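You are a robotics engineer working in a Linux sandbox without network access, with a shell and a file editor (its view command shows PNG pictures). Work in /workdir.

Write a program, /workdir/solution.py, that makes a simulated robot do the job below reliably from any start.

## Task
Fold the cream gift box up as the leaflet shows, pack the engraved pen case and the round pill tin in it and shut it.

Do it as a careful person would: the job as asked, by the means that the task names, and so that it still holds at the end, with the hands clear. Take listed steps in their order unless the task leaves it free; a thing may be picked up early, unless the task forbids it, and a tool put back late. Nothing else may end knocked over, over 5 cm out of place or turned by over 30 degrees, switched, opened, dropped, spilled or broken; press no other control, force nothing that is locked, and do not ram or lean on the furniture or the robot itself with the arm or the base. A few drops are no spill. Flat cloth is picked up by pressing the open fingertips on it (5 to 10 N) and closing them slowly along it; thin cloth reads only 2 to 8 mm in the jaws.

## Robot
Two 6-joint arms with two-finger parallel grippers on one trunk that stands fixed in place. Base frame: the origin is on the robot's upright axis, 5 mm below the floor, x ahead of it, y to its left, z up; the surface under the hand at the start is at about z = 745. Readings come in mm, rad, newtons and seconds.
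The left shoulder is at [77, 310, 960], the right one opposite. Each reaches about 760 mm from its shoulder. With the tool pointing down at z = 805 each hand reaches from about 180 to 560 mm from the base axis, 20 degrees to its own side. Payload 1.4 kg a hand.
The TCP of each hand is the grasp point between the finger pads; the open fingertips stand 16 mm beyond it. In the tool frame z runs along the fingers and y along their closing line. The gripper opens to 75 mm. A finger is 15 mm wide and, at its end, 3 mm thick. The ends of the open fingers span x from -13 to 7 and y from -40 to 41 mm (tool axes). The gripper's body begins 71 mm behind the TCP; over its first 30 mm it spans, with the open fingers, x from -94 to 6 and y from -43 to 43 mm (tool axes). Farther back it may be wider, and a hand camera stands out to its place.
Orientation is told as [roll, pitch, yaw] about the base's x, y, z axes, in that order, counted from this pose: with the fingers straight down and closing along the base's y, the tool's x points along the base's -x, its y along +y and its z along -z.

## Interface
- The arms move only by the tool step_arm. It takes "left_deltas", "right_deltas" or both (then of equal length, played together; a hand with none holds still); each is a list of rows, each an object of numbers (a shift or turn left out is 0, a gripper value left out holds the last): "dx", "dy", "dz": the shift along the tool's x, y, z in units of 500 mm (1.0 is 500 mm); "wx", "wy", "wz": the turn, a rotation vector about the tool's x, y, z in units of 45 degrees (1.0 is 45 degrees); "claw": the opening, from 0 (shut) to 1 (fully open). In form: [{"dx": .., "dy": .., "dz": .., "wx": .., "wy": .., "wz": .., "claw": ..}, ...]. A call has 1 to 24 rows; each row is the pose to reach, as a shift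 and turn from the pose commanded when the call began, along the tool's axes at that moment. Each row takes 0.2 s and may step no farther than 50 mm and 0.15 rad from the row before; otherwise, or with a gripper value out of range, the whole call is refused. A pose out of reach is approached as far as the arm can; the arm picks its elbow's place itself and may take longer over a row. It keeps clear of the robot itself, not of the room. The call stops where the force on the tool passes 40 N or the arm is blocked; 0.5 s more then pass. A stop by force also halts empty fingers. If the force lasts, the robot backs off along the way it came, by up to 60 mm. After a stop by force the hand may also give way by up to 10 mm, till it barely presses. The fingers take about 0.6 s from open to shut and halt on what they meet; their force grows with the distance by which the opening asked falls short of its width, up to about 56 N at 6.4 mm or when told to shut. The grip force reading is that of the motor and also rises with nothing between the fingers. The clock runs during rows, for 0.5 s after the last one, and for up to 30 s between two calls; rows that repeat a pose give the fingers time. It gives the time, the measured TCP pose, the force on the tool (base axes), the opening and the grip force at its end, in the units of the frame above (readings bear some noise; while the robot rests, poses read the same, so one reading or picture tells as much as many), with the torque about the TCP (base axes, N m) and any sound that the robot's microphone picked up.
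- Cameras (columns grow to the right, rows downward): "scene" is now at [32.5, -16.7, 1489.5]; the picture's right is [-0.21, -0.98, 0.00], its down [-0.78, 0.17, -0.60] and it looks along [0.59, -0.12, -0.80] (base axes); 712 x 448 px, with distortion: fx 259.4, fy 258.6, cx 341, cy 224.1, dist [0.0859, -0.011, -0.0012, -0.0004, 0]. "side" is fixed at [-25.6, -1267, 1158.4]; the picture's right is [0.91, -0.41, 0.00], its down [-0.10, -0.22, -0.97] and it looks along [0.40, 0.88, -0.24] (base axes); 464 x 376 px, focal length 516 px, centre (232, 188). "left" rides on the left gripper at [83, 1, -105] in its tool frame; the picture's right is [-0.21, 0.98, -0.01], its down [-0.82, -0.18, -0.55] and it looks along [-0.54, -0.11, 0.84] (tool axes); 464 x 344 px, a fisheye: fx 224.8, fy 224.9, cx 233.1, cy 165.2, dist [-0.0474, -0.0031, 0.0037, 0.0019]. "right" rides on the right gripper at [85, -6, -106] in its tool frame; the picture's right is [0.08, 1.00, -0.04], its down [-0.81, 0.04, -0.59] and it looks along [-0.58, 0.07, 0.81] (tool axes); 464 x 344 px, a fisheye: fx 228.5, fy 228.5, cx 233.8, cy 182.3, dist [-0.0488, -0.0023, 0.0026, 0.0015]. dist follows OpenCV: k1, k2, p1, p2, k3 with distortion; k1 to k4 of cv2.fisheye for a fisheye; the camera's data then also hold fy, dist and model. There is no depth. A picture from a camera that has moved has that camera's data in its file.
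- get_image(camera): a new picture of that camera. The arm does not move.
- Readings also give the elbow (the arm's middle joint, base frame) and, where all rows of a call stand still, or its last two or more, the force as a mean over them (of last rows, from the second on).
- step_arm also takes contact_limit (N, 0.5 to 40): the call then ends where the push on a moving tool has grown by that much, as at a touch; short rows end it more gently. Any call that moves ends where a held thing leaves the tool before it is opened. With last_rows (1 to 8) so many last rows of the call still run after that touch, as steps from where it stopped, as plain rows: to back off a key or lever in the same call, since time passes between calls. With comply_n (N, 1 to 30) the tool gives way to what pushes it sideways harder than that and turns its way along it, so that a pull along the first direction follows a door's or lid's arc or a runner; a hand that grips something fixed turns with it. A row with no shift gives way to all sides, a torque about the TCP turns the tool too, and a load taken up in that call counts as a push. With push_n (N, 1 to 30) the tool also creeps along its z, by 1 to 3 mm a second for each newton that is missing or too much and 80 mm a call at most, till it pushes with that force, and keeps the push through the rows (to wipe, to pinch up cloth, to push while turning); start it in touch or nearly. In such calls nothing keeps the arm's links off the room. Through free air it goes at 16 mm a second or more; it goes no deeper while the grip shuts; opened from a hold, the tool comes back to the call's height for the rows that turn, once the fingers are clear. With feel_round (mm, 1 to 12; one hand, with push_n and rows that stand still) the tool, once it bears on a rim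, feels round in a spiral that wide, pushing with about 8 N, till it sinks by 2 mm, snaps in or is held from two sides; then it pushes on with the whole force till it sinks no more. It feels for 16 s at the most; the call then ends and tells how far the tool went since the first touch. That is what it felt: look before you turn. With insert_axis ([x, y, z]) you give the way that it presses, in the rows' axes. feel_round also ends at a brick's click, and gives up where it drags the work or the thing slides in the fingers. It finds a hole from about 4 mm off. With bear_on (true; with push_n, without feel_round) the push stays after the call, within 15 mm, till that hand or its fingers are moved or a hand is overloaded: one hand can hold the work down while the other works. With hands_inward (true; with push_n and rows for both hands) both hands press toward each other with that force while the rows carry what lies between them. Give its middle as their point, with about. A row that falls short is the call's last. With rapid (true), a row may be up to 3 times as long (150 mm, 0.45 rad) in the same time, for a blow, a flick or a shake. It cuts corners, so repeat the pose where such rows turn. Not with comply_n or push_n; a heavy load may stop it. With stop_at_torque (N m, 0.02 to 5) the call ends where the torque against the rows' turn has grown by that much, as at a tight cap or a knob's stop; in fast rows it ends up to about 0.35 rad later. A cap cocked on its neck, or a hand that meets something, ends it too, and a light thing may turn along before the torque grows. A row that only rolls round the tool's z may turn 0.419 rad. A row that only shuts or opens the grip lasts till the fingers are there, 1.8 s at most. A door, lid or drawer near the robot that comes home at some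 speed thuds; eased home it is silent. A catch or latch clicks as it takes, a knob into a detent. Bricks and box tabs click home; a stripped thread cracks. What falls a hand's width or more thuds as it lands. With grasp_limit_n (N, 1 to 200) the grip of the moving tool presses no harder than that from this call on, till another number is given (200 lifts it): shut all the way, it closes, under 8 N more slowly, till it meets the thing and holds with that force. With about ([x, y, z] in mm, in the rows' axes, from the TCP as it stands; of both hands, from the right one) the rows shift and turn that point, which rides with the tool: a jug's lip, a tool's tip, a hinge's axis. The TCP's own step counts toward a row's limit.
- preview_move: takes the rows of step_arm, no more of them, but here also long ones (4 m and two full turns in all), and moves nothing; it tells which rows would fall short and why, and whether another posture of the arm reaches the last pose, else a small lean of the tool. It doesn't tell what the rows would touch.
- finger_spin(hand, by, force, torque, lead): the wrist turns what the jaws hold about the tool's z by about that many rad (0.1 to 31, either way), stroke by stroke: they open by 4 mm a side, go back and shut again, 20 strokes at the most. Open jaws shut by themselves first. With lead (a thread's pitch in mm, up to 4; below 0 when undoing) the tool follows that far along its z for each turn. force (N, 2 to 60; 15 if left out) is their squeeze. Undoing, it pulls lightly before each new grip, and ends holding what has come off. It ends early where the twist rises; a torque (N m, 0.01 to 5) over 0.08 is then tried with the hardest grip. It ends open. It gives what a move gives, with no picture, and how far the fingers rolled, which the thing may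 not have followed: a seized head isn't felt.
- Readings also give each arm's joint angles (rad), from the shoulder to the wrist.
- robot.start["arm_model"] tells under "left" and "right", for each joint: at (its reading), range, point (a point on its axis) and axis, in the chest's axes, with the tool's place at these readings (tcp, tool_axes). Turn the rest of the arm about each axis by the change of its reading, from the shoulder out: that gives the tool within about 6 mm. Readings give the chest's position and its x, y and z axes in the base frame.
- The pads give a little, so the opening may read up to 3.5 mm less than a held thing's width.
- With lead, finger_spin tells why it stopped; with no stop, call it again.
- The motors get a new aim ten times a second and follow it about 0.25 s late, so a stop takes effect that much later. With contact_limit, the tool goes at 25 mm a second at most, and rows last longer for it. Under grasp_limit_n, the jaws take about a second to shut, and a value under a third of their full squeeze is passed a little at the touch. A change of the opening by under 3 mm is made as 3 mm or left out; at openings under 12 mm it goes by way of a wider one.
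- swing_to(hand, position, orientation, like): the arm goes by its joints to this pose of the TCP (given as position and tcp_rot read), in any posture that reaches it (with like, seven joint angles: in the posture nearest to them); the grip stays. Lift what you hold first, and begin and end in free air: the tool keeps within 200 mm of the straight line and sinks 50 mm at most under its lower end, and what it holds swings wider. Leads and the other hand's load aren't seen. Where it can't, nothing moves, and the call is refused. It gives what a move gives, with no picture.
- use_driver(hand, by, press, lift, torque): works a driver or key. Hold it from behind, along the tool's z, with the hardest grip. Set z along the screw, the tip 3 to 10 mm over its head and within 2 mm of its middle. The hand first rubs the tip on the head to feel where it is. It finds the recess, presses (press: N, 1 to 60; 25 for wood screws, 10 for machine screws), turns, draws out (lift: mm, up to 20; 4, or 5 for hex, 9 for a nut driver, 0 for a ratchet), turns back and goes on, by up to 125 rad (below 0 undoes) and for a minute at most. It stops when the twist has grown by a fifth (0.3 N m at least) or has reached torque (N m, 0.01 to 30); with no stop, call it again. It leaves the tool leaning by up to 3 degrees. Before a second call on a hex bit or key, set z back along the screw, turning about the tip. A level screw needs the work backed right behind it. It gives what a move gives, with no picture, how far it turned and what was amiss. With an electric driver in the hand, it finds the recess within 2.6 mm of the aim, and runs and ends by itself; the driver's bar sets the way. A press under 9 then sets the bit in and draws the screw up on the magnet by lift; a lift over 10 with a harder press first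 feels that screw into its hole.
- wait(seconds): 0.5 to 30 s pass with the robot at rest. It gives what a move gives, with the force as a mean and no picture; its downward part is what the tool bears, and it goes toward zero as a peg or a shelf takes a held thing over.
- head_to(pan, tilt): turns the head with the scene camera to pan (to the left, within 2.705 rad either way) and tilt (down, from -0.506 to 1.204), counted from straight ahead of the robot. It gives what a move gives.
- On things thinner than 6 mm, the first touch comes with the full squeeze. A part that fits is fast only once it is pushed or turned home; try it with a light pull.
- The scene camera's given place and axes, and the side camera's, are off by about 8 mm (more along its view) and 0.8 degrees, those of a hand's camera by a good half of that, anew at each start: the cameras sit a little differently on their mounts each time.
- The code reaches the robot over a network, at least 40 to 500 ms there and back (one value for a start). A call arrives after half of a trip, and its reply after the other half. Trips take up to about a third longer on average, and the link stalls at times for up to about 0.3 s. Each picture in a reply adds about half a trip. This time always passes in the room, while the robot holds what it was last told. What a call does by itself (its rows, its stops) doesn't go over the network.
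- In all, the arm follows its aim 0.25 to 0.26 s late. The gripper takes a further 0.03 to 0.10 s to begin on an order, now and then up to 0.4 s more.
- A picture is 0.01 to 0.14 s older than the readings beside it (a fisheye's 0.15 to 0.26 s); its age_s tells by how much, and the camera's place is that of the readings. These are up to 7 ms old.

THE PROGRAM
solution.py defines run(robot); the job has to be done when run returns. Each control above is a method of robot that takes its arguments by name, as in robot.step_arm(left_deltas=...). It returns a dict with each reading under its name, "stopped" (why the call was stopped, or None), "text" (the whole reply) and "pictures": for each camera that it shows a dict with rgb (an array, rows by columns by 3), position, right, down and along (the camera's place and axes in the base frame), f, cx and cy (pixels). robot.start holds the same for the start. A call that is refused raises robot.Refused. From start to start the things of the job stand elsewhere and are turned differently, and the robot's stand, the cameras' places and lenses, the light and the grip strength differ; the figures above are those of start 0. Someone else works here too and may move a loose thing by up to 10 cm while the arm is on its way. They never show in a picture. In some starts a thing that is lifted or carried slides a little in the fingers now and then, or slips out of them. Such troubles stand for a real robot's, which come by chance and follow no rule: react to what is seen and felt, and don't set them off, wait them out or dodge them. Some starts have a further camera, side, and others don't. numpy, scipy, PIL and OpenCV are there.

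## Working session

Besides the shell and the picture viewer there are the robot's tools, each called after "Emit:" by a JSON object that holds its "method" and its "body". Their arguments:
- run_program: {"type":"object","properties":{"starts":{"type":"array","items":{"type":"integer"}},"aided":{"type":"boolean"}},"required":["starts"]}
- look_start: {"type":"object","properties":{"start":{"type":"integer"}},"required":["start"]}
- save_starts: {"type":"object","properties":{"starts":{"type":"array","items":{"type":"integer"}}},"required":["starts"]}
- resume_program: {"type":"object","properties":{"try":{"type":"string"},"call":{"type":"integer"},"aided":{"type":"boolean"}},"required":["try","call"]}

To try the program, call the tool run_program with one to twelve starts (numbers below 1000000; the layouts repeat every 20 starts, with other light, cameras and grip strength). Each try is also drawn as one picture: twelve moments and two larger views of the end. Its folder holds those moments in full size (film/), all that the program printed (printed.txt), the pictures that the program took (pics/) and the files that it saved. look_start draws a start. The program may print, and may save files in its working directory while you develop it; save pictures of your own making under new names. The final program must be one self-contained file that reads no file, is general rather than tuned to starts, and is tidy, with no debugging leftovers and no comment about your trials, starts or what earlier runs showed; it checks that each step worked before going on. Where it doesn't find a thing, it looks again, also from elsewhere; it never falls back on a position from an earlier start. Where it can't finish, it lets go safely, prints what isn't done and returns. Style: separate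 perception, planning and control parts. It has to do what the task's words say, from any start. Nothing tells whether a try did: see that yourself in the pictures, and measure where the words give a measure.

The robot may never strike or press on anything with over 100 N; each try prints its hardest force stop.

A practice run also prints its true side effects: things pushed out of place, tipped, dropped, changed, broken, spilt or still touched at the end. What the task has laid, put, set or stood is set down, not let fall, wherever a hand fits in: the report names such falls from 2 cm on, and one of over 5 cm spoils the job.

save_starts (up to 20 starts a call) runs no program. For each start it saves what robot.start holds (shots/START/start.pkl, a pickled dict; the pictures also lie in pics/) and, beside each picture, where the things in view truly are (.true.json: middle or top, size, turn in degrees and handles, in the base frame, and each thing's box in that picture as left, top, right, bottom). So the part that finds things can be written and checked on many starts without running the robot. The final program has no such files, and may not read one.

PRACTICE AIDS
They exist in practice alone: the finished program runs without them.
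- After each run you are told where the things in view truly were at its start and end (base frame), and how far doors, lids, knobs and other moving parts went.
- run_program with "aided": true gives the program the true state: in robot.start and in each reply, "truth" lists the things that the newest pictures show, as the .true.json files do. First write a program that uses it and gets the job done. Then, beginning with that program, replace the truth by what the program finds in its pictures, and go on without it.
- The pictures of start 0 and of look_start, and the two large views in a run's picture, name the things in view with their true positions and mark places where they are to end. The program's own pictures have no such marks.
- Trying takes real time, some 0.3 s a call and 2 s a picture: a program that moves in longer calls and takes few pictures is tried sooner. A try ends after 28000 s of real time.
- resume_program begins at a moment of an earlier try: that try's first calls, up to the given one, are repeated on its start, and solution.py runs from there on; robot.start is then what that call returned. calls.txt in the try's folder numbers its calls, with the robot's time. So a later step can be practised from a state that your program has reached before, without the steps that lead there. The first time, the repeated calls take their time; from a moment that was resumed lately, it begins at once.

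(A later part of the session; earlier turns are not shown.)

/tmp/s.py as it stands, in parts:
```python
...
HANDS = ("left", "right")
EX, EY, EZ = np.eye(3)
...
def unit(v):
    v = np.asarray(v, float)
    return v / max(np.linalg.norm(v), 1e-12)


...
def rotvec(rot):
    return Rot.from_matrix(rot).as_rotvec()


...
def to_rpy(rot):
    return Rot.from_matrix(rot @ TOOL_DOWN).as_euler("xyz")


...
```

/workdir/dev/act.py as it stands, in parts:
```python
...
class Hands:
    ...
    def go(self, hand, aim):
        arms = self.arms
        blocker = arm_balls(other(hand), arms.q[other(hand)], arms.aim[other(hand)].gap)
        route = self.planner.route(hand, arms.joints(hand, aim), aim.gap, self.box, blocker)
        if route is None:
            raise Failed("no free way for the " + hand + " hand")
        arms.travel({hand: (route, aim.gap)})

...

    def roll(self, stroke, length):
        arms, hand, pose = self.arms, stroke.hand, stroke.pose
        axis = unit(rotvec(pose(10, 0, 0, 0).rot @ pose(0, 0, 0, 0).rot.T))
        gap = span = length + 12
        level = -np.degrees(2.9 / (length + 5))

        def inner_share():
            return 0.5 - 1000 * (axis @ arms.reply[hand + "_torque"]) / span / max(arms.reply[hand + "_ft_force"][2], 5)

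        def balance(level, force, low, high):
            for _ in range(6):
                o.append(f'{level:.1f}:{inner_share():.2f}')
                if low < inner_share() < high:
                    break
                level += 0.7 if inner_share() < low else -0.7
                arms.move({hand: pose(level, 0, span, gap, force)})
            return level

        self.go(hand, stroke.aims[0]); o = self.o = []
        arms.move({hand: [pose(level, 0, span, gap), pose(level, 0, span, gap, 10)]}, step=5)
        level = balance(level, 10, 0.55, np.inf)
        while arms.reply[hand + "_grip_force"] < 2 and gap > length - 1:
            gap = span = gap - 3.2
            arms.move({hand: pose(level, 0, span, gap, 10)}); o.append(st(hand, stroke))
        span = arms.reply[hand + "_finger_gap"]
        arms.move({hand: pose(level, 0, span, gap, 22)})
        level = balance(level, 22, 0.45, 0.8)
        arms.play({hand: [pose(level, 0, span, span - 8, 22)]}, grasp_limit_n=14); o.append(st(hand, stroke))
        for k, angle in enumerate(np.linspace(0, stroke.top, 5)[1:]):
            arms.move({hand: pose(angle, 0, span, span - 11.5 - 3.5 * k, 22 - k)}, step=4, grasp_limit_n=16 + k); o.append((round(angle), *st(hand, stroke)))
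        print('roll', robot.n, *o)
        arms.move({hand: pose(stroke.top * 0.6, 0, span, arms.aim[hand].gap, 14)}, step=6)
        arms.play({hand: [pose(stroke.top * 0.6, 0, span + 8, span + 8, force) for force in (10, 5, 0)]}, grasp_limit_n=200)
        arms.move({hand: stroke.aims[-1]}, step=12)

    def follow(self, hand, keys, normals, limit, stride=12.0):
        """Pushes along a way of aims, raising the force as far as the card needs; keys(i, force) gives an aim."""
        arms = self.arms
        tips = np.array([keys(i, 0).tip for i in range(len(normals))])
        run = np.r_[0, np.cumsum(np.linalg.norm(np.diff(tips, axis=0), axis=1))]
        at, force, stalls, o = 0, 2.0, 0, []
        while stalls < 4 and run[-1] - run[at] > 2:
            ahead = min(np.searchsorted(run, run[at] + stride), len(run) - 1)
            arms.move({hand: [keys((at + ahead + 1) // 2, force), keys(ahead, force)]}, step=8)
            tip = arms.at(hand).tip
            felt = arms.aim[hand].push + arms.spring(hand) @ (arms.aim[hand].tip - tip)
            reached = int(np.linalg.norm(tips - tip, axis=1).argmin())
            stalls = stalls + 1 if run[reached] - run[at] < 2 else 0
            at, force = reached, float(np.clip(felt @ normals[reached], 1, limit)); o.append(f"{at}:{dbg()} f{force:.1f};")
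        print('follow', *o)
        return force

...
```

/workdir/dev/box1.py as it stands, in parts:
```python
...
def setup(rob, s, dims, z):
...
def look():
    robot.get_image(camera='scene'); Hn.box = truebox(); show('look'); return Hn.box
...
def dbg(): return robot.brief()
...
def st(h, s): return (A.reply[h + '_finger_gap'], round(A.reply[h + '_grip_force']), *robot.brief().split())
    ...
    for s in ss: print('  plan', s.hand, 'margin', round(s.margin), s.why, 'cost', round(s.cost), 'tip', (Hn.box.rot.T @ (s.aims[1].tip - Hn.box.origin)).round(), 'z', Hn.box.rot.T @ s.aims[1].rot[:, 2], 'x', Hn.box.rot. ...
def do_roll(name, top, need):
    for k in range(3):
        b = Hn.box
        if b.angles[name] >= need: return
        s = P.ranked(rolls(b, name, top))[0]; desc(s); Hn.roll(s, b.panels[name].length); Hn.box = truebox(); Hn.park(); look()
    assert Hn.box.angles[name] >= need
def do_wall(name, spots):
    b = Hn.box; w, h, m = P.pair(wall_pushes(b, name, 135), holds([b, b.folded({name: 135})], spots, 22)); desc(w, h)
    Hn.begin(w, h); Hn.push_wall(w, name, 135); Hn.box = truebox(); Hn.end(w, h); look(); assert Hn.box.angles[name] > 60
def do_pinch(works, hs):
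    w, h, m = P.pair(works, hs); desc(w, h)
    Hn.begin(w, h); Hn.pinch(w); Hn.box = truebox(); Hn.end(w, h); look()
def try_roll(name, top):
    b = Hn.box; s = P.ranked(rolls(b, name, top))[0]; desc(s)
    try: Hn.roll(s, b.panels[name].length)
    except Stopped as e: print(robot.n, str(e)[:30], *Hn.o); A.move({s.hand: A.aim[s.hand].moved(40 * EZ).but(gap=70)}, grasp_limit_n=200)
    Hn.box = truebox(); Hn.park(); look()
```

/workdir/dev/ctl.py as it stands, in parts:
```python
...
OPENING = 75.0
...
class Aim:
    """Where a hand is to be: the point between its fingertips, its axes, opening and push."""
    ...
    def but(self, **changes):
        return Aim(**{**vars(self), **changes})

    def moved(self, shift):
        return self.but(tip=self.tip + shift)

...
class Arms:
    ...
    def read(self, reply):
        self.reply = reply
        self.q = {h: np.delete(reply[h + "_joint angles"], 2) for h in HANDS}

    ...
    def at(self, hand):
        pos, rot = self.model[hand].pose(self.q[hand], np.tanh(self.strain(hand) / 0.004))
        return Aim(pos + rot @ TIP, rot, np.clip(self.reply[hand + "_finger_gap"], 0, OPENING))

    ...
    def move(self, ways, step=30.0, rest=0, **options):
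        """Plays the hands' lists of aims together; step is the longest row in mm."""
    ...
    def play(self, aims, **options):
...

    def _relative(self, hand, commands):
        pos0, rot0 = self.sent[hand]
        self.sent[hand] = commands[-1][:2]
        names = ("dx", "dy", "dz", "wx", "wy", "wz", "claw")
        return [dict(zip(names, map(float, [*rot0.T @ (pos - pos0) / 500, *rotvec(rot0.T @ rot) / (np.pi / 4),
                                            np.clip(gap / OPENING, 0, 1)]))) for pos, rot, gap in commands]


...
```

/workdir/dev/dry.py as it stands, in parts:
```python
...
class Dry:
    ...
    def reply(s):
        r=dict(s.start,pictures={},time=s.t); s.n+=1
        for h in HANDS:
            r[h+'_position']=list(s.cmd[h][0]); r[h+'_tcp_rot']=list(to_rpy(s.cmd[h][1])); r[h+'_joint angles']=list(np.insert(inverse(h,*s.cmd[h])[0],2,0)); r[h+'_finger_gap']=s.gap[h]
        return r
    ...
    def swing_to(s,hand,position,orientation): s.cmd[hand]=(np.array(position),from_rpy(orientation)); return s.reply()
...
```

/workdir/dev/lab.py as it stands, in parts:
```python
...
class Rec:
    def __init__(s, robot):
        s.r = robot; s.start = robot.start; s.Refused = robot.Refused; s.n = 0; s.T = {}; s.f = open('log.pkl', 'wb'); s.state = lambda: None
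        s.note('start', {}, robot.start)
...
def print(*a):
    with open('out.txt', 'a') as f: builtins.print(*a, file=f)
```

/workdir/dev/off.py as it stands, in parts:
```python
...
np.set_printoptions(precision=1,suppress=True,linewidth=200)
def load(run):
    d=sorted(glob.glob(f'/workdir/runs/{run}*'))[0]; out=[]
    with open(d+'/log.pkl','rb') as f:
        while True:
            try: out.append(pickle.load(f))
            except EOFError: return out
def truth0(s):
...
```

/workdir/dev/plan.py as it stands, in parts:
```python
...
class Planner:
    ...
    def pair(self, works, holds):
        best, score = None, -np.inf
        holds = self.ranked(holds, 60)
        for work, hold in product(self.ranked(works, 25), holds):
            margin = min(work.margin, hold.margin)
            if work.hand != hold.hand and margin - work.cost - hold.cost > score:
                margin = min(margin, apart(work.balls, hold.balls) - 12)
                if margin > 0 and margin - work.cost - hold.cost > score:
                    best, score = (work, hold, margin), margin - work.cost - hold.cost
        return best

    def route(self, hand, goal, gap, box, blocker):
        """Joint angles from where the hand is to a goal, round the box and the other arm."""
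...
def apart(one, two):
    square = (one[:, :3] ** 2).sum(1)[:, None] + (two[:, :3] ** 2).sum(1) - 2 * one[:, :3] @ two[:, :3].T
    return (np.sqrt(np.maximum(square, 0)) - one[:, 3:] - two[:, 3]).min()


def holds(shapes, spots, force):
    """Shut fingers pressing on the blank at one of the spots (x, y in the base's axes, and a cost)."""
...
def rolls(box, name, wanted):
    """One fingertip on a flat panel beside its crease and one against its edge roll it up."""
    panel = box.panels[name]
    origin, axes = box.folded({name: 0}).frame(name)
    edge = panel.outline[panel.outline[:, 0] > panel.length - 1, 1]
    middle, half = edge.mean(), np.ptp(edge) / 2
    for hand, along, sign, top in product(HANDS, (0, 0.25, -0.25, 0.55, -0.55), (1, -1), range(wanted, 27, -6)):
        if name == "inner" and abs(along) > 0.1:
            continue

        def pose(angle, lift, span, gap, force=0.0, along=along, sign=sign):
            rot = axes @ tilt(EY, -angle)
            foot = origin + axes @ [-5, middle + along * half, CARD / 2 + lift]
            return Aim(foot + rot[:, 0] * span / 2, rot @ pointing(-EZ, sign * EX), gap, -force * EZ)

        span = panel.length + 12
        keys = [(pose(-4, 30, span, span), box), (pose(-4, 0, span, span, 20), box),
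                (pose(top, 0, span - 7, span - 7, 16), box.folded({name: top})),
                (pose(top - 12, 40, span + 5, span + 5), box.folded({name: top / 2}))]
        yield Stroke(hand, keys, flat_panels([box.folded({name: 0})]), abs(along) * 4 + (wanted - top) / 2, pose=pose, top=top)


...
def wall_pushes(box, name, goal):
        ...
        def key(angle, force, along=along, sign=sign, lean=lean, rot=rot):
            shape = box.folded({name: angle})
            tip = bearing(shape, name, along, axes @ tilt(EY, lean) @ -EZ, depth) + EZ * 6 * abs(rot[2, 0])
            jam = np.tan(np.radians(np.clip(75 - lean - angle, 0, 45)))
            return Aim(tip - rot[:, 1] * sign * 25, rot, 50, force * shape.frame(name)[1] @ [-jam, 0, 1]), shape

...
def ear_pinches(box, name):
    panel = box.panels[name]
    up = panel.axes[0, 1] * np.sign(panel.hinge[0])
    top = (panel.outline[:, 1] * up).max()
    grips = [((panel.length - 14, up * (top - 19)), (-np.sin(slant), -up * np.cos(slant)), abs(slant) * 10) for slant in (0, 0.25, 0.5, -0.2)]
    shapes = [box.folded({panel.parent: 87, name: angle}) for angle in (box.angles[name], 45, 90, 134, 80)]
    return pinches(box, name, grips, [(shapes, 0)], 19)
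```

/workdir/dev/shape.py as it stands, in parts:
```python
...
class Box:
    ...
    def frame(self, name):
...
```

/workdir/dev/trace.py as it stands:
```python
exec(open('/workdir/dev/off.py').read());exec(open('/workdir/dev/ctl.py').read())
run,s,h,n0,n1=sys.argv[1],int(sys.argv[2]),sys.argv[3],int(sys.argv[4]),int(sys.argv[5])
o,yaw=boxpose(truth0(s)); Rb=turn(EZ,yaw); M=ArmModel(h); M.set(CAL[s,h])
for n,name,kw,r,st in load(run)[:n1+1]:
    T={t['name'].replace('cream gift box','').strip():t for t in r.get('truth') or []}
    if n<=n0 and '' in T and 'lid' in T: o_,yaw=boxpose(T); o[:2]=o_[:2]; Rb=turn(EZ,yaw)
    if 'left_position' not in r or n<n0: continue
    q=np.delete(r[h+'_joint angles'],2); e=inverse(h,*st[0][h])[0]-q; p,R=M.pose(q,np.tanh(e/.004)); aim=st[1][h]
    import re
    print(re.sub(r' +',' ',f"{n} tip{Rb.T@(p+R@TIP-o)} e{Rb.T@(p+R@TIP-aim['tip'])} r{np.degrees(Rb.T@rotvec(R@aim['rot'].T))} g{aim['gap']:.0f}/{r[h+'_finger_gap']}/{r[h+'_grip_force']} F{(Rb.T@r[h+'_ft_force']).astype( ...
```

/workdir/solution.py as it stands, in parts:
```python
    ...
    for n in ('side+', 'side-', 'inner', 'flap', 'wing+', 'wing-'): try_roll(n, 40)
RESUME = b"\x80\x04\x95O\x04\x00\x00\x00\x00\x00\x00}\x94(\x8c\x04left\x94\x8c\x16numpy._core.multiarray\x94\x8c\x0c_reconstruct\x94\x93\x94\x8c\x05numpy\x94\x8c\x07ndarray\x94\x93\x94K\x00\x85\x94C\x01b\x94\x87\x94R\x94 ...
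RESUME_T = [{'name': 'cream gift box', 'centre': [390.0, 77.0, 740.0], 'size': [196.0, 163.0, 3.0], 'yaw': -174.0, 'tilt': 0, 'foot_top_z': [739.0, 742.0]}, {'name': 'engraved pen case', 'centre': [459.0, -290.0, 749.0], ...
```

Emit:
{"method": "resume_program", "body": {"try": "027_start2", "call": 12, "aided": true}}

```text
start 2: the program ran to its end; ended at 356 s after 141 calls; force stops 0; side effects: none; picture: runs/030_start2/film.png
truly, at the start (base frame, mm): cream gift box middle [381.0, 112.0, 740.0], turned -168.0 degrees; engraved pen case middle [459.0, -290.0, 749.0], turned 173.0 degrees; cream gift box inside top [381.0, 110.0, 742.0], turned -168.0 degrees; round pill tin middle [393.0, 386.0, 748.0], turned 4.0 degrees; cream gift box wall top middle [354.0, 241.0, 740.0], turned to -0.0 degrees (shut 90.0, open 0.0); cream gift box front wall middle [360.0, 215.0, 740.0], turned to -0.0 degrees (shut 90.0, open 0.0); cream gift box inner wall middle [349.0, 267.0, 740.0], turned to 0.0 degrees (shut 90.0, open 0.0); cream gift box left front ear middle [478.0, 242.0, 740.0], turned to -0.0 degrees (shut 90.0, open 0.0); cream gift box right front ear middle [240.0, 193.0, 740.0], turned to -0.0 degrees (shut 90.0, open 0.0); cream gift box left side middle [500.0, 136.0, 740.0], turned to 0.0 degrees (shut 90.0, open 0.0); cream gift box right side middle [262.0, 88.0, 740.0], turned to 0.0 degrees (shut 90.0, open 0.0); cream gift box back wall middle [402.0, 9.0, 740.0], turned to -0.0 degrees (shut 90.0, open 0.0); cream gift box left back ear middle [521.0, 34.0, 740.0], turned to 0.0 degrees (shut 90.0, open 0.0); cream gift box right back ear middle [283.0, -15.0, 740.0], turned to 0.0 degrees (shut 90.0, open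 0.0); cream gift box lid flap middle [441.0, -182.0, 740.0], turned to 0.0 degrees (shut 90.0, open 0.0); cream gift box lid middle [422.0, -89.0, 740.0], turned to 0.0 degrees (shut 90.0, open 0.0)
truly, at the end (base frame, mm): cream gift box middle [385.0, 76.0, 740.0], turned -175.0 degrees; engraved pen case middle [459.0, -290.0, 749.0], turned 173.0 degrees; cream gift box inside top [385.0, 75.0, 742.0], turned -175.0 degrees; round pill tin middle [393.0, 386.0, 748.0], turned 4.0 degrees; cream gift box inner wall middle [371.0, 233.0, 746.0], turned to 14.4 degrees (shut 90.0, open 0.0); cream gift box lid flap middle [412.0, -223.0, 742.0], turned to 4.6 degrees (shut 90.0, open 0.0); cream gift box wall top middle [373.0, 208.0, 740.0], turned to 0.1 degrees (shut 90.0, open 0.0); cream gift box left front ear middle [495.0, 195.0, 747.0], turned to 0.0 degrees (shut 90.0, open 0.0); cream gift box front wall middle [375.0, 181.0, 740.0], turned to -0.2 degrees (shut 90.0, open 0.0)
truly, parts that move: cream gift box wall top turns from 90 (shut) to 0 (open) degrees: -0 at the start, -0.2 to 7.6 on the way, 0.1 at the end; cream gift box front wall turns from 90 (shut) to 0 (open) degrees: -0 at the start, -0.2 to -0 on the way, -0.2 at the end; cream gift box inner wall turns from 90 (shut) to 0 (open) degrees: 0 at the start, 0 to 36 on the way, 14.4 at the end; cream gift box left front ear turns from 90 (shut) to 0 (open) degrees: -0 at the start, -0 to -0 on the way, 0 at the end; cream gift box right front ear turns from 90 (shut) to 0 (open) degrees: -0 at the start, -0 to -0 on the way, -0 at the end; cream gift box left side turns from 90 (shut) to 0 (open) degrees: 0 at the start, 0 to 43.4 on the way, 16.7 at the end; cream gift box right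 side turns from 90 (shut) to 0 (open) degrees: 0 at the start, 0 to 33.5 on the way, 11.7 at the end; cream gift box back wall turns from 90 (shut) to 0 (open) degrees: -0 at the start, -0 to -0 on the way, 0 at the end
```

```bash
cd /workdir && bash dev/out | grep -v plan
```

```text
== 030_start2
look #1 box=(390,77,740,6,0)
roll 20 -3.2:0.08 -2.5:1.14 (55.8, 0) (52.7, 0) (50.7, 5) -2.5:0.85 -3.2:0.38 -2.5:1.01 -3.2:0.38 -2.5:1.03 -3.2:0.81 (44.9, 6) (10, 43.5, 17, 'side+=13') (20, 43.5, 17, 'side+=23') (30, 42.8, 17, 'side+=34') (40, 42.2, 17, 'side+=43')
look #26 side+=17
roll 44 -3.2:0.57 (56.1, 0, 'box=(388,76,740,6,0)') (53, 0) (49.6, 5) -3.2:1.07 -3.9:0.18 -3.2:1.11 -3.9:0.26 -3.2:1.12 -3.9:0.14 (47.9, 12) (10, 47.6, 10, 'side-=14') (20, 42.5, 14, 'side-=24') (30, 42.5, 15, 'side-=34') (40, 27.5, 0, 'side-=11')
look #50 
roll 65 -3.2:0.19 -2.5:1.15 (55.8, 0) (52.7, 0, 'box=(388,78,740,6,0)') (49, 2) (46.6, 5) -2.5:0.98 -3.2:0.80 -3.9:0.57 (43.9, 10) (10, 42.8, 14, 'inner=12', 'top=2') (20, 42.8, 13, 'inner=17', 'top=6') (30, 41.1, 17, 'inner=26') (40, 40.8, 16, 'inner=36', 'top=8')
look #70 inner=14 top=0
roll 88 -3.9:0.18 -3.2:0.27 -2.5:1.01 (46.9, 1, 'box=(387,76,740,6,0)') (44.5, 4) -2.5:0.92 -3.2:0.26 -2.5:0.87 -3.2:0.23 -2.5:0.93 -3.2:0.34 (43.5, 14) (10, 43.2, 11, 'flap=13') (20, 30.9, 0, 'flap=5') (30, 27.2, 0) (40, 23.5, 0)
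look #93 
112 stopped in row 5 (right hand): -3.8:0.02 -3.1:0.22 -2.4:1.20 (46.9, 0) (44.5, 5) -2.4:1.02 -3.1:0.80 -3.8:0.25 -3.1:1.11 -3.8:0.16 -3.1:1.01 (41.5, 14) (10, 41.1, 10, 'wing+=16') (20, 35.7, 12, 'wing+=25') (30, 35.4, 16, 'wing+=35')
look #116 wing+=18
roll 135 -3.8:0.92 (47.3, 0) (44.2, 0) (41.1, 0) (38.1, 0) (34, 0) -3.8:1.16 -4.5:0.91 -5.2:0.95 -5.9:0.92 -6.6:0.91 -7.3:0.69 (31.6, 12) (10, 23.1, 0, 'box=(385,77,740,5,0)') (20, 19.7, 0) (30, 16.3, 0) (40, 13.3, 0)
look #141 
```

```bash
cd /workdir && python3 dev/trace.py 030_start2 2 right 118 132; grep plan runs/030_start2/out.txt | tail -2
```

```text
118 tip[-120.1 -220.6 29.6] e[-6.3 -3.5 -1.7] r[-1.1 2.1 0.4] g50/50.3/0.0 F[0 0 1] T[2 2 -1] [0. 0.]
119 tip[-125. -220.5 -0.7] e[-11.3 -3.4 -2.1] r[-1. 2.5 1. ] g50/50.3/0.7 F[-1 -1 9] T[4 -20 -2] [0. 0.]
120 tip[-123.2 -220.6 -0.3] e[-11. -3.5 -1.8] r[-1.5 2.9 1. ] g47/47.3/0.1 F[-3 0 10] T[0 -32 3] [0. 0.]
121 tip[-121.9 -220.3 -0.3] e[-11.3 -3.2 -1.9] r[-1.4 3. 0.8] g44/44.2/0.1 F[-2 0 9] T[6 -27 -1] [0. 0.]
122 tip[-120.5 -220. 0. ] e[-11.5 -2.9 -1.7] r[-1.2 3.1 0.7] g41/41.1/0.0 F[-3 0 9] T[-4 -23 0] [-1.  0.]
123 tip[-119.9 -220.3 -0.5] e[-12.5 -3.2 -2.3] r[-1.2 3.1 0.6] g38/38.1/0.0 F[-2 0 8] T[-6 -21 -1] [-1.  0.]
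124 tip[-118.5 -220.2 -0.3] e[-12.7 -3.1 -2.2] r[-0.8 3.3 0.6] g34/34.0/0.0 F[-4 0 10] T[0 -24 -4] [-1.  0.]
125 tip[-119.1 -220. -1.2] e[-13.6 -2.9 -3.2] r[-1.1 4. 0.6] g34/34.0/0.0 F[-3 1 20] T[-5 -46 -4] [-1.  0.]
126 tip[-119.4 -219.3 -0.9] e[-13.9 -2.2 -2.7] r[-0.7 3.1 0.4] g34/34.3/0.7 F[2 0 16] T[3 -23 17] [-1.  0.]
127 tip[-119.7 -218.5 -1.5] e[-14.2 -1.5 -3.1] r[-0.5 2.9 0.5] g34/34.3/0.6 F[1 1 17] T[1 -27 8] [-1.  0.]
128 tip[-119.9 -219.2 -1.8] e[-14.4 -2.1 -3.1] r[-0.4 3. 0.5] g34/34.3/0.5 F[1 0 18] T[5 -26 6] [-1.  0.]
129 tip[-119. -219.4 -1.5] e[-13.5 -2.4 -2.6] r[-0.2 3.4 0.2] g34/34.3/0.7 F[2 0 17] T[0 -24 5] [-1.  0.]
130 tip[-119.2 -220.1 -2. ] e[-13.8 -3. -2.9] r[-0. 3.3 0.3] g34/34.3/0.9 F[2 1 16] T[-6 -10 4] [-1.  0.]
131 tip[-119.9 -219.2 -1.7] e[-14.5 -2.1 -2.6] r[-0. 3.1 0.2] g26/31.6/12.3 F[0 0 15] T[0 -33 9] [-1.  0.]
132 tip[-115.8 -220.1 2.5] e[-10.5 -3. -3.5] r[-1.1 3. 0.7] g22/23.1/0.1 F[0 0 16] T[3 -25 -1] [-2.  0.]
  plan right margin 25 reach cost 0 tip [ 114. -217.    1.] z [-0.1  0.  -1. ] x [0. 1. 0.]
  plan right margin 25 reach cost 0 tip [-114. -217.    1.] z [ 0.1 -0.  -1. ] x [ 0. -1.  0.]
```

```bash
cd /workdir && python3 - <<'E'
p=open('dev/plan.py').read()
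p=p.replace("axes @ [-5, middle","axes @ [-1, middle").replace("span = panel.length + 12\n","span = panel.length + 8\n").replace("span + 5, span + 5","span + 9, span + 9")
open('dev/plan.py','w').write(p)
p=open('dev/act.py').read()
a=p.index('    def roll('); b=p.index('    def follow(')
p=p[:a]+'''    def roll(self, stroke, length):
        arms, hand, pose = self.arms, stroke.hand, stroke.pose
        axis = unit(rotvec(pose(10, 0, 0, 0).rot @ pose(0, 0, 0, 0).rot.T))
        gap = span = length + 8
        level = -np.degrees(3.0 / span)

        def inner_share():
            return 0.5 - 1000 * (axis @ arms.reply[hand + "_torque"]) / span / max(arms.reply[hand + "_ft_force"][2], 5)

        def rock(level, force, step):
            for _ in range(6):
                o.append(f'{level:.1f}:{inner_share():.1f}')
                if (inner_share() > 0.7) == (step > 0):
                    break
                level += step
                arms.move({hand: pose(level, 0, span, gap, force)})
            return level

        self.go(hand, stroke.aims[0]); o = self.o = []
        arms.move({hand: [pose(level, 0, span, gap), pose(level, 0, span, gap, 10)]}, step=5)
        level = rock(level, 10, 0.9)
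        while (arms.reply[hand + "_grip_force"] < 2 or arms.reply[hand + "_finger_gap"] > length - 1) and gap > length - 9:
            gap = span = gap - 3.2
            arms.move({hand: pose(level, 0, span, gap, 10)}); o.append(st(hand, stroke))
        span = arms.reply[hand + "_finger_gap"]
        level -= 0.8
        arms.move({hand: pose(level, 0, span, gap, 23)})
        level = rock(rock(level, 23, -0.8), 23, 0.45)
        arms.play({hand: [pose(level, 0, span, span - 8, 23)]}, grasp_limit_n=15); o.append(st(hand, stroke))
        for k, angle in enumerate((8, 20, stroke.top)):
            arms.move({hand: pose(angle, 0, span, span - 11.5 - 3.2 * k, 23 - k)}, step=4, rest=8 * (k == 2), grasp_limit_n=16 + k / 2); o.append((round(angle), *st(hand, stroke)))
        print('roll', robot.n, *o)
        arms.move({hand: pose(stroke.top * 0.6, 0, span, arms.aim[hand].gap, 16)}, step=6)
        arms.play({hand: [pose(stroke.top * 0.6, 0, span + 8, span + 8, force) for force in (12, 8, 4, 0)]}, grasp_limit_n=200)
        arms.move({hand: stroke.aims[-1]}, step=12)

    def recover(self):
        arms = self.arms
        for hand in HANDS:
            here = arms.at(hand)
            if here.tip[2] < self.box.origin[2] + 280:
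                here.gap = min(here.gap + 12, OPENING) if here.gap > 1 else 0
                arms.move({hand: [here, here, here.moved(25 * EZ - 25 * here.rot[:, 2])]}, step=10, grasp_limit_n=200)
            arms.settle(hand)

'''+p[b:]
open('dev/act.py','w').write(p)
p=open('dev/ctl.py').read()
p=p.replace("    def _relative(",'''    def settle(self, hand):
        """Makes the robot's commanded pose agree with the one kept here, which a stop upsets."""
        pos, rot = self.sent[hand]
        self.read(self.robot.swing_to(hand=hand, position=pos.tolist(), orientation=to_rpy(rot).tolist()))

    def _relative(''')
open('dev/ctl.py','w').write(p)
p=open('dev/box1.py').read()
a=p.index('def do_roll'); b=p.index('def do_wall')
p=p[:a]+'''def do_roll(name, top, need):
    for k in range(3):
        if Hn.box.angles[name] < need: try_roll(name, top)
    assert Hn.box.angles[name] >= need
'''+p[b:]
p=p.replace("A.move({s.hand: A.aim[s.hand].moved(40 * EZ).but(gap=70)}, grasp_limit_n=200)","Hn.recover()")
open('dev/box1.py','w').write(p)
E
cat > dev/e11.py <<'E'
def run(rob):
    setup(rob, 2, (196, 163, 47), 738.6); b = look()
    for n, s in (('side+', 1), ('side-', -1)):
        do_roll(n, 34, 9); do_wall(n, [(s * u, v, 0) for u in (0, -30) for v in (-35, 35)])
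    for n in ('front ear+', 'front ear-', 'back ear+', 'back ear-'):
        do_pinch(ear_pinches(Hn.box, n), holds([Hn.box], [(0, -200, 0), (0, 160, 0)], 10))
    do_roll('inner', 52, 16)
E
bash dev/mk e11 027_start2 12; python3 dev/dry.py 2 2>&1 | tail -1
```

```text
AssertionError
```

Emit:
{"method": "resume_program", "body": {"try": "027_start2", "call": 12, "aided": true}}

```text
start 2: the program crashed; ended at 331 s after 104 calls; force stops 0; side effects: none; picture: runs/031_start2/film.png
truly, at the start (base frame, mm): cream gift box middle [381.0, 112.0, 740.0], turned -168.0 degrees; engraved pen case middle [459.0, -290.0, 749.0], turned 173.0 degrees; cream gift box inside top [381.0, 110.0, 742.0], turned -168.0 degrees; round pill tin middle [393.0, 386.0, 748.0], turned 4.0 degrees; cream gift box wall top middle [354.0, 241.0, 740.0], turned to -0.0 degrees (shut 90.0, open 0.0); cream gift box front wall middle [360.0, 215.0, 740.0], turned to -0.0 degrees (shut 90.0, open 0.0); cream gift box inner wall middle [349.0, 267.0, 740.0], turned to 0.0 degrees (shut 90.0, open 0.0); cream gift box left front ear middle [478.0, 242.0, 740.0], turned to -0.0 degrees (shut 90.0, open 0.0); cream gift box right front ear middle [240.0, 193.0, 740.0], turned to -0.0 degrees (shut 90.0, open 0.0); cream gift box left side middle [500.0, 136.0, 740.0], turned to 0.0 degrees (shut 90.0, open 0.0); cream gift box right side middle [262.0, 88.0, 740.0], turned to 0.0 degrees (shut 90.0, open 0.0); cream gift box back wall middle [402.0, 9.0, 740.0], turned to -0.0 degrees (shut 90.0, open 0.0); cream gift box left back ear middle [521.0, 34.0, 740.0], turned to 0.0 degrees (shut 90.0, open 0.0); cream gift box right back ear middle [283.0,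 -15.0, 740.0], turned to 0.0 degrees (shut 90.0, open 0.0); cream gift box lid flap middle [441.0, -182.0, 740.0], turned to 0.0 degrees (shut 90.0, open 0.0); cream gift box lid middle [422.0, -89.0, 740.0], turned to 0.0 degrees (shut 90.0, open 0.0)
truly, at the end (base frame, mm): cream gift box middle [387.0, 78.0, 740.0], turned -174.0 degrees; engraved pen case middle [459.0, -290.0, 749.0], turned 173.0 degrees; cream gift box inside top [387.0, 77.0, 742.0], turned -174.0 degrees; round pill tin middle [393.0, 386.0, 748.0], turned 4.0 degrees; cream gift box inner wall middle [370.0, 236.0, 740.0], turned to -0.0 degrees (shut 90.0, open 0.0); cream gift box lid flap middle [419.0, -220.0, 740.0], turned to 0.0 degrees (shut 90.0, open 0.0); cream gift box left front ear middle [478.0, 197.0, 763.0], turned to -1.1 degrees (shut 90.0, open 0.0); cream gift box wall top middle [373.0, 210.0, 740.0], turned to 0.0 degrees (shut 90.0, open 0.0); cream gift box front wall middle [376.0, 183.0, 740.0], turned to 0.2 degrees (shut 90.0, open 0.0)
truly, parts that move: cream gift box wall top turns from 90 (shut) to 0 (open) degrees: -0 at the start, -0 to -0 on the way, 0 at the end; cream gift box front wall turns from 90 (shut) to 0 (open) degrees: -0 at the start, -0 to 0.5 on the way, 0.2 at the end; cream gift box inner wall turns from 90 (shut) to 0 (open) degrees: 0 at the start, 0 to 0 on the way, -0 at the end; cream gift box left front ear turns from 90 (shut) to 0 (open) degrees: -0 at the start, -1.1 to -0 on the way, -1.1 at the end; cream gift box right front ear turns from 90 (shut) to 0 (open) degrees: -0 at the start, -0 to -0 on the way, 0 at the end; cream gift box left side turns from 90 (shut) to 0 (open) degrees: 0 at the start, 0 to 134.8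 on the way, 78.6 at the end; cream gift box right side turns from 90 (shut) to 0 (open) degrees: 0 at the start, 0 to 37.4 on the way, 16.9 at the end; cream gift box back wall turns from 90 (shut) to 0 (open) degrees: -0 at the start, -0 to -0 on the way, 0 at the end
Traceback (most recent call last):
  File "solution.py", line 831, in run
    do_roll(n, 34, 9); do_wall(n, [(s * u, v, 0) for u in (0, -30) for v in (-35, 35)])
                       ~~~~~~~^^^^^^^^^^^^^^^^^^^^^^^^^^^^^^^^^^^^^^^^^^^^^^^^^^^^^^^^^
  File "solution.py", line 819, in do_wall
    Hn.begin(w, h); Hn.push_wall(w, name, 135); Hn.box = truebox(); Hn.end(w, h); look(); assert Hn.box.angles[name] > 60
                                                                                                 ^^^^^^^^^^^^^^^^^^^^^^^^
AssertionError
```

```bash
cd /workdir && bash dev/out
```

```text
== 031_start2
look #1 box=(390,77,740,6,0)
 plan left margin 18 reach cost 2 tip [124 43 1] z [-0.1 -0 -1 ] x [-0 1 0]
roll 15 -3.1:0.5 -2.2:1.2 (51.7, 0) (48.6, 0) (46.2, 4) (42.8, 4) -3.0:0.7 -3.0:0.7 -2.6:1 (42.5, 15, 'box=(388,77,740,6,0)') (8, 42.5, 15, 'side+=10') (20, 28.6, 0, 'side+=1') (34, 24.5, 0)
look #21 side+=3
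 plan left margin 19 reach cost 2 tip [124 43 1] z [-0.1 0 -1 ] x [-0 1 0]
roll 38 -3.1:-0 -2.2:1.2 (51.7, 0) (48.6, 0, 'box=(390,77,740,6,0)') (46.2, 4) (42.5, 0, 'box=(387,76,740,6,0)') (40.1, 4) -3.0:0.9 -3.8:0.9 -4.6:0.7 -4.6:0.7 -4.2:1.1 (39.8, 17) (8, 39.8, 16, 'side+=13') (20, 39.8, 17, 'side+=26') (34, 39.8, 16, 'side+=40')
look #44 side+=15
 plan left margin 25 reach cost 4 tip [127 20 10] z [-0.2 -0.5 -0.9] x [-0.1 0.9 -0.5]
 plan right margin 25 reach cost 0 tip [-0 -35 3] z [0.5 0.5 -0.7] x [-0.8 0.7 0 ]
follow 6:side+=28 box=(388,78,740,6,0) f4.6; 10:side+=38 f8.2; 15:side+=47 f11.5; 24:side+=64 f11.7; 34:side+=83 f12.5; 60:side+=135 f5.7;
over #57 
look #64 side+=79
 plan left margin 21 sent deck cost 2 tip [-124 -43 1] z [0.1 -0 -1 ] x [-0 1 0]
roll 78 -3.1:1.1 (51.7, 0) (48.6, 0) (45.6, 0) (43.5, 6) -3.9:0.8 -4.7:0.5 -4.7:0.5 -4.3:1.1 (43.2, 16) (8, 42.8, 14, 'side-=12') (20, 42.5, 11, 'side-=23') (34, 42.5, 11, 'side-=37')
look #84 side-=17
 plan right margin 14 deck cost 6 tip [-126 -50 10] z [0.2 0.5 -0.9] x [0.1 -0.9 -0.5]
 plan left margin 23 front ear+ cost 0 tip [30 35 3] z [-0 -0.4 -0.9] x [-0.1 -0.9 0.4]
follow 7:side-=26 f1.0; 13:side-=17 f1.0; 24: f1.0; 36: f1.0; 49: f1.0; 59: f1.0;
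over #97 
look #104 
```

```bash
cd /workdir && python3 dev/trace.py 031_start2 2 right 88 93; python3 dev/trace.py 031_start2 2 left 49 57
```

```text
88 tip[-127.1 -50.9 44.6] e[-1.1 -0.9 -0.3] r[0. 0. 0.] g50/50.3/0.1 F[1 0 2] T[-5 0 -5] [0. 0.]
89 tip[-127.1 -50.9 44.6] e[-1.1 -0.9 -0.3] r[0. 0. 0.] g50/50.3/0.0 F[0 0 1] T[-1 0 -4] [0. 0.]
90 tip[-117.6 -49.9 9.7] e[-0.6 0. -0.2] r[-0.2 0.1 0.1] g50/50.3/0.2 F[-2 -1 0] T[2 -1 -2] [0. 0.]
91 tip[-114.3 -51.7 22.3] e[-2.3 -1.7 0.4] r[-0.1 0.6 0.1] g50/50.3/0.6 F[-2 0 -4] T[2 0 -5] [0. 0.]
92 tip[-108.7 -51.5 31. ] e[-3.8 -1.5 -0. ] r[-0.1 0.8 0.3] g50/50.3/0.0 F[-1 0 -1] T[0 12 1] [0. 0.]
93 tip[-93.6 -47.6 41.5] e[3.7 2.4 4.2] r[0.9 -0.9 0.1] g50/50.3/0.1 F[-3 -1 0] T[1 -4 -4] [0. 0.]
49 tip[129.5 17.4 47.3] e[4.9 -1.7 2.4] r[-0.4 -0.8 0.1] g50/49.6/0.0 F[-5 1 0] T[1 1 2] [0. 0.]
50 tip[117.5 18.6 9.7] e[2. -0.5 -0.1] r[-0.6 -0.1 0.4] g50/49.6/0.2 F[10 -1 -2] T[-1 6 -1] [0. 0.]
51 tip[113.2 17.9 18.7] e[2.3 -1.2 -3.4] r[-0.6 0. 0.5] g50/50.0/0.5 F[7 -1 -2] T[-4 -5 2] [0. 0.]
52 tip[108. 17.6 24.9] e[2.7 -1.5 -5.3] r[-0.9 0. 0.4] g50/50.0/1.2 F[9 0 -3] T[-8 6 1] [0. 0.]
53 tip[103.5 16.7 30.7] e[2.8 -2.4 -4.1] r[-1. 0.3 1.3] g50/50.0/1.8 F[9 1 -2] T[7 0 1] [0. 0.]
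54 tip[91. 14.5 38.9] e[-3.1 -4.6 -0.8] r[-0.7 1. 1.1] g50/50.0/2.1 F[8 1 -1] T[12 -17 7] [0. 0.]
55 tip[77.1 12.5 42.2] e[-3.4 -6.6 -3.1] r[-1.1 0.7 1.1] g50/50.0/2.1 F[9 0 0] T[19 -13 0] [0. 0.]
56 tip[48.8 11.9 34. ] e[-15.8 -7.3 -11.8] r[-0.3 2.8 0.2] g50/50.0/2.1 F[10 -2 0] T[7 -9 3] [0. 0.]
57 tip[48.4 13.1 31.6] e[2.5 -6.1 -4.9] r[-1. -0.7 -0. ] g50/50.0/1.0 F[4 0 3] T[-7 -15 1] [0. 0.]
```

View /workdir/runs/031_start2/film.png

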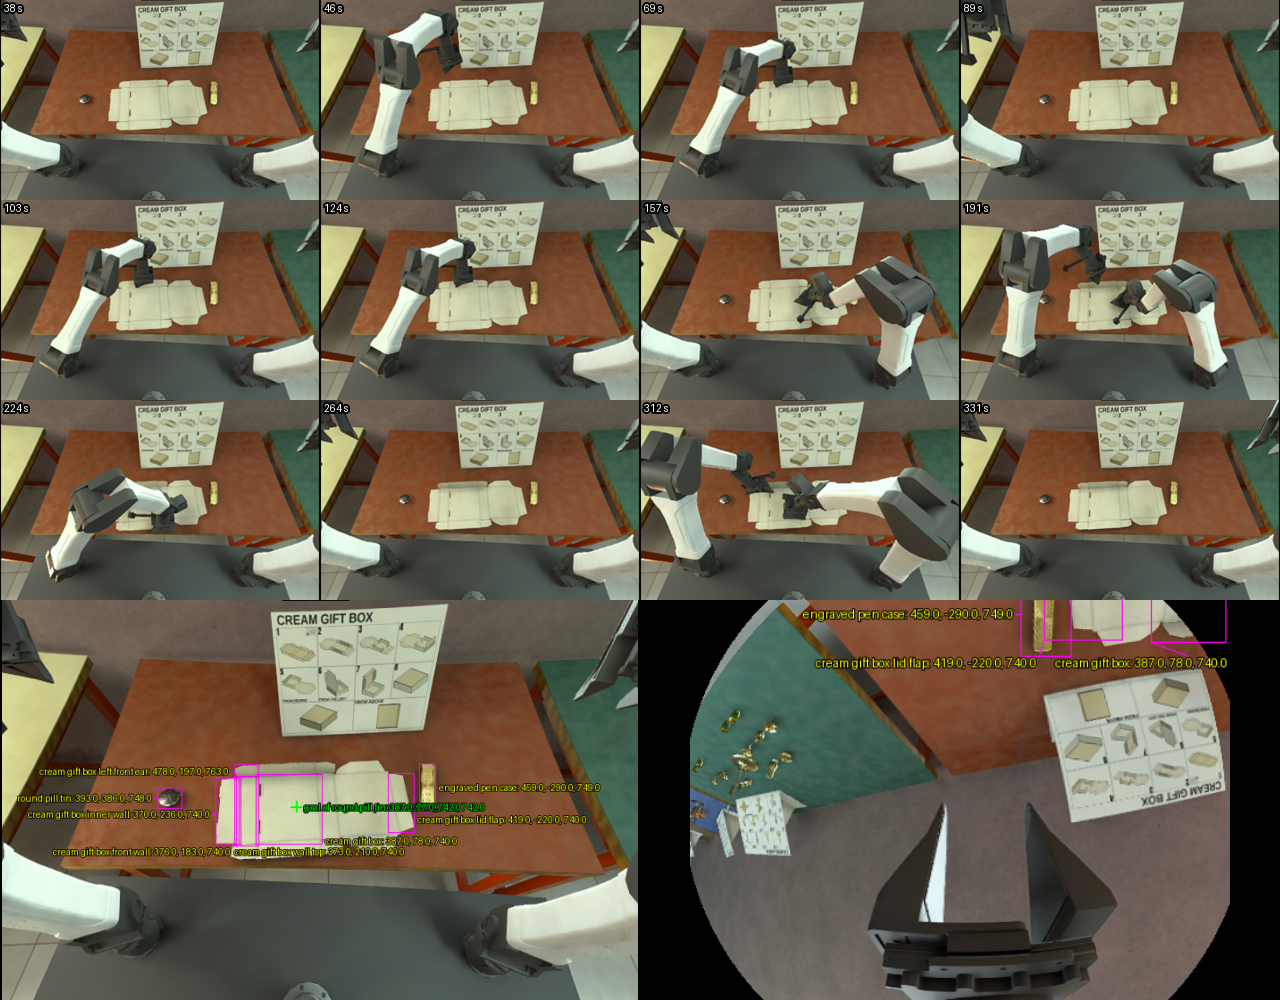

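```bash
cd /workdir && python3 - <<'E'
p=open('dev/plan.py').read()
p=p.replace('''            jam = np.tan(np.radians(np.clip(75 - lean - angle, 0, 45)))
            return Aim(tip - rot[:, 1] * sign * 25, rot, 50, force * shape.frame(name)[1] @ [-jam, 0, 1]), shape''','''            jam = np.interp(angle, (35, 70, 110), (6.5, 4, 1.5)) * (force > 0)
            return Aim(tip - rot[:, 1] * sign * 25, rot, 50, shape.frame(name)[1] @ [-jam, 0, force]), shape''')
open('dev/plan.py','w').write(p)
E
cat > dev/e11.py <<'E'
def run(rob):
    setup(rob, 2, (196, 163, 47), 738.6); b = look()
    for n, s in (('side-', -1),):
        do_roll(n, 34, 9); do_wall(n, [(s * u, v, 0) for u in (0, -30) for v in (-35, 35)])
    for n in ('front ear+', 'front ear-', 'back ear+', 'back ear-'):
        do_pinch(ear_pinches(Hn.box, n), holds([Hn.box], [(0, -200, 0), (0, 160, 0)], 10))
    do_roll('inner', 52, 16)
E
bash dev/mk e11 031_start2 84; head -3 runs/031_start2/calls.txt;  tail -3 runs/031_start2/calls.txt
```

```text
1 3.6 s step_arm
2 6.6 s step_arm
3 7.2 s get_image
114 326.6 s step_arm
115 329.7 s step_arm
116 330.4 s get_image
```

```bash
cd /workdir && cat > dev/mk <<'E'
cd /workdir; cat dev/kin.py dev/cam.py dev/shape.py dev/ctl.py dev/plan.py dev/act.py dev/lab.py dev/cal_data.py dev/box1.py dev/$1.py > solution.py
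if [ -n "$2" ]; then python3 - $2 $3 >> solution.py <<'P'
exec(open('/workdir/dev/off.py').read())
L=load(sys.argv[1]); n=int(sys.argv[2]); T={}
for e in L:
    if e[0]>n: break
    last=e
    for t in e[3].get('truth') or []: T[t['name']]=t
print('RESUME =',repr(pickle.dumps(last[4]))); print('RESUME_T =',repr(list(T.values()))); print('RESUME_N =',n)
P
fi
E
python3 - <<'E'
p=open('/workdir/dev/off.py').read()
p=p.replace("except EOFError: return out","except EOFError: break\n    k=len(open(d+'/calls.txt').readlines())-out[-1][0]\n    return [(e[0]+(k if k>3 else 0),*e[1:]) for e in out]")
open('/workdir/dev/off.py','w').write(p)
p=open('/workdir/dev/lab.py').read().replace("s.n = 0;","s.n = globals().get('RESUME_N', 0);")
open('/workdir/dev/lab.py','w').write(p)
p=open('/workdir/dev/trace.py').read().replace("load(run)[:n1+1]:","load(run):\n    if n>n1: break")
open('/workdir/dev/trace.py','w').write(p)
E
bash dev/mk e11 031_start2 96; tail -c 30 solution.py
```

```text
39.0, 1004.0]}]
RESUME_N = 96
```

Emit:
{"method": "resume_program", "body": {"try": "031_start2", "call": 96, "aided": true}}

```text
start 2: the program crashed; ended at 330 s after 20 calls; force stops 0; side effects: none; picture: runs/032_start2/film.png
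truly, at the start (base frame, mm): cream gift box middle [381.0, 112.0, 740.0], turned -168.0 degrees; engraved pen case middle [459.0, -290.0, 749.0], turned 173.0 degrees; cream gift box inside top [381.0, 110.0, 742.0], turned -168.0 degrees; round pill tin middle [393.0, 386.0, 748.0], turned 4.0 degrees; cream gift box wall top middle [354.0, 241.0, 740.0], turned to -0.0 degrees (shut 90.0, open 0.0); cream gift box front wall middle [360.0, 215.0, 740.0], turned to -0.0 degrees (shut 90.0, open 0.0); cream gift box inner wall middle [349.0, 267.0, 740.0], turned to 0.0 degrees (shut 90.0, open 0.0); cream gift box left front ear middle [478.0, 242.0, 740.0], turned to -0.0 degrees (shut 90.0, open 0.0); cream gift box right front ear middle [240.0, 193.0, 740.0], turned to -0.0 degrees (shut 90.0, open 0.0); cream gift box left side middle [500.0, 136.0, 740.0], turned to 0.0 degrees (shut 90.0, open 0.0); cream gift box right side middle [262.0, 88.0, 740.0], turned to 0.0 degrees (shut 90.0, open 0.0); cream gift box back wall middle [402.0, 9.0, 740.0], turned to -0.0 degrees (shut 90.0, open 0.0); cream gift box left back ear middle [521.0, 34.0, 740.0], turned to 0.0 degrees (shut 90.0, open 0.0); cream gift box right back ear middle [283.0, -15.0, 740.0], turned to 0.0 degrees (shut 90.0, open 0.0); cream gift box lid flap middle [441.0, -182.0, 740.0], turned to 0.0 degrees (shut 90.0, open 0.0); cream gift box lid middle [422.0, -89.0, 740.0], turned to 0.0 degrees (shut 90.0, open 0.0)
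truly, at the end (base frame, mm): cream gift box middle [397.0, 76.0, 740.0], turned -169.0 degrees; engraved pen case middle [459.0, -290.0, 749.0], turned 173.0 degrees; cream gift box inside top [397.0, 75.0, 742.0], turned -169.0 degrees; round pill tin middle [393.0, 386.0, 748.0], turned 4.0 degrees; cream gift box inner wall middle [368.0, 232.0, 740.0], turned to -0.0 degrees (shut 90.0, open 0.0); cream gift box left front ear middle [478.0, 201.0, 763.0], turned to -1.1 degrees (shut 90.0, open 0.0); cream gift box lid flap middle [452.0, -219.0, 740.0], turned to 0.0 degrees (shut 90.0, open 0.0); cream gift box wall top middle [372.0, 206.0, 740.0], turned to 0.0 degrees (shut 90.0, open 0.0); cream gift box front wall middle [377.0, 180.0, 740.0], turned to 0.2 degrees (shut 90.0, open 0.0)
truly, parts that move: cream gift box wall top turns from 90 (shut) to 0 (open) degrees: -0 at the start, -0 to -0 on the way, 0 at the end; cream gift box front wall turns from 90 (shut) to 0 (open) degrees: -0 at the start, -0 to 0.5 on the way, 0.2 at the end; cream gift box inner wall turns from 90 (shut) to 0 (open) degrees: 0 at the start, 0 to 0 on the way, -0 at the end; cream gift box left front ear turns from 90 (shut) to 0 (open) degrees: -0 at the start, -1.1 to -0 on the way, -1.1 at the end; cream gift box right front ear turns from 90 (shut) to 0 (open) degrees: -0 at the start, -0 to -0 on the way, 0 at the end; cream gift box left side turns from 90 (shut) to 0 (open) degrees: 0 at the start, 0 to 134.8 on the way, 78.5 at the end; cream gift box right side turns from 90 (shut) to 0 (open) degrees: 0 at the start, 0 to 37.4 on the way, 16.5 at the end; cream gift box back wall turns from 90 (shut) to 0 (open) degrees: -0 at the start, -0 to -0 on the way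, -0 at the end
Traceback (most recent call last):
  File "solution.py", line 831, in run
    do_roll(n, 34, 9); do_wall(n, [(s * u, v, 0) for u in (0, -30) for v in (-35, 35)])
                       ~~~~~~~^^^^^^^^^^^^^^^^^^^^^^^^^^^^^^^^^^^^^^^^^^^^^^^^^^^^^^^^^
  File "solution.py", line 819, in do_wall
    Hn.begin(w, h); Hn.push_wall(w, name, 135); Hn.box = truebox(); Hn.end(w, h); look(); assert Hn.box.angles[name] > 60
                                                                                                 ^^^^^^^^^^^^^^^^^^^^^^^^
AssertionError
```

```bash
cd /workdir && bash dev/out
```

```text
== 032_start2
look #97 side+=79 side-=17 box=(387,79,740,6,0)
 plan right margin 14 deck cost 6 tip [-126 -50 10] z [0.2 0.5 -0.9] x [0.1 -0.9 -0.5]
 plan left margin 23 front ear+ cost 0 tip [30 35 3] z [-0 -0.4 -0.9] x [-0.1 -0.9 0.4]
follow 8:side-=28 box=(389,78,740,7,0) f1.0; 9: f1.8; 10:side-=30 f2.1; 10: f2.8; 11:side-=32 f2.9;
over #109 side-=17 box=(397,76,740,11,0)
look #116 
```

```bash
cd /workdir && python3 - <<'E'
p=open('dev/act.py').read()
a=p.index('        at, force, stalls, o = 0'); b=p.index("        print('follow'")
p=p[:a]+'''        at, force, stalls, o = 0, 2.5, 0, []
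        while stalls < 2 and run[-1] - run[at] > 2:
            ahead = min(np.searchsorted(run, run[at] + stride), len(run) - 1)
            arms.move({hand: [keys((at + ahead + 1) // 2, force), keys(ahead, force)]}, step=8)
            reached = int(np.linalg.norm(tips - arms.at(hand).tip, axis=1).argmin())
            gained = run[reached] - run[at]
            stalls += gained < 2 and force >= limit
            force = float(np.clip(force + np.clip((run[ahead] - run[at] - gained) * 0.17, -2.5, 2), 1, limit))
            at = reached; o.append(f"{at}:{dbg()} f{force:.1f};")
'''+p[b:]
open('dev/act.py','w').write(p)
p=open('dev/plan.py').read()
p=p.replace('''            margin = min(work.margin, hold.margin)
            if work.hand != hold.hand and margin - work.cost - hold.cost > score:
                margin = min(margin, apart(work.balls, hold.balls) - 12)
                if margin > 0 and margin - work.cost - hold.cost > score:
                    best, score = (work, hold, margin), margin - work.cost - hold.cost
''','''            margin = min(work.margin, hold.margin)
            twist = max(abs(np.cross(aim.tip - hold.aims[1].tip, aim.push)[2]) for aim in work.aims)
            cost = work.cost + hold.cost + twist / 50
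            if work.hand != hold.hand and margin - cost > score:
                margin = min(margin, apart(work.balls, hold.balls) - 12)
                if margin > 0 and margin - cost > score:
                    best, score = (work, hold, margin), margin - cost
''')
open('dev/plan.py','w').write(p)
E
sed -i 's/for v in (-35, 35)/for v in (-35, 0, 35)/' dev/e11.py; bash dev/mk e11 031_start2 96
```

```text
(no output)
```

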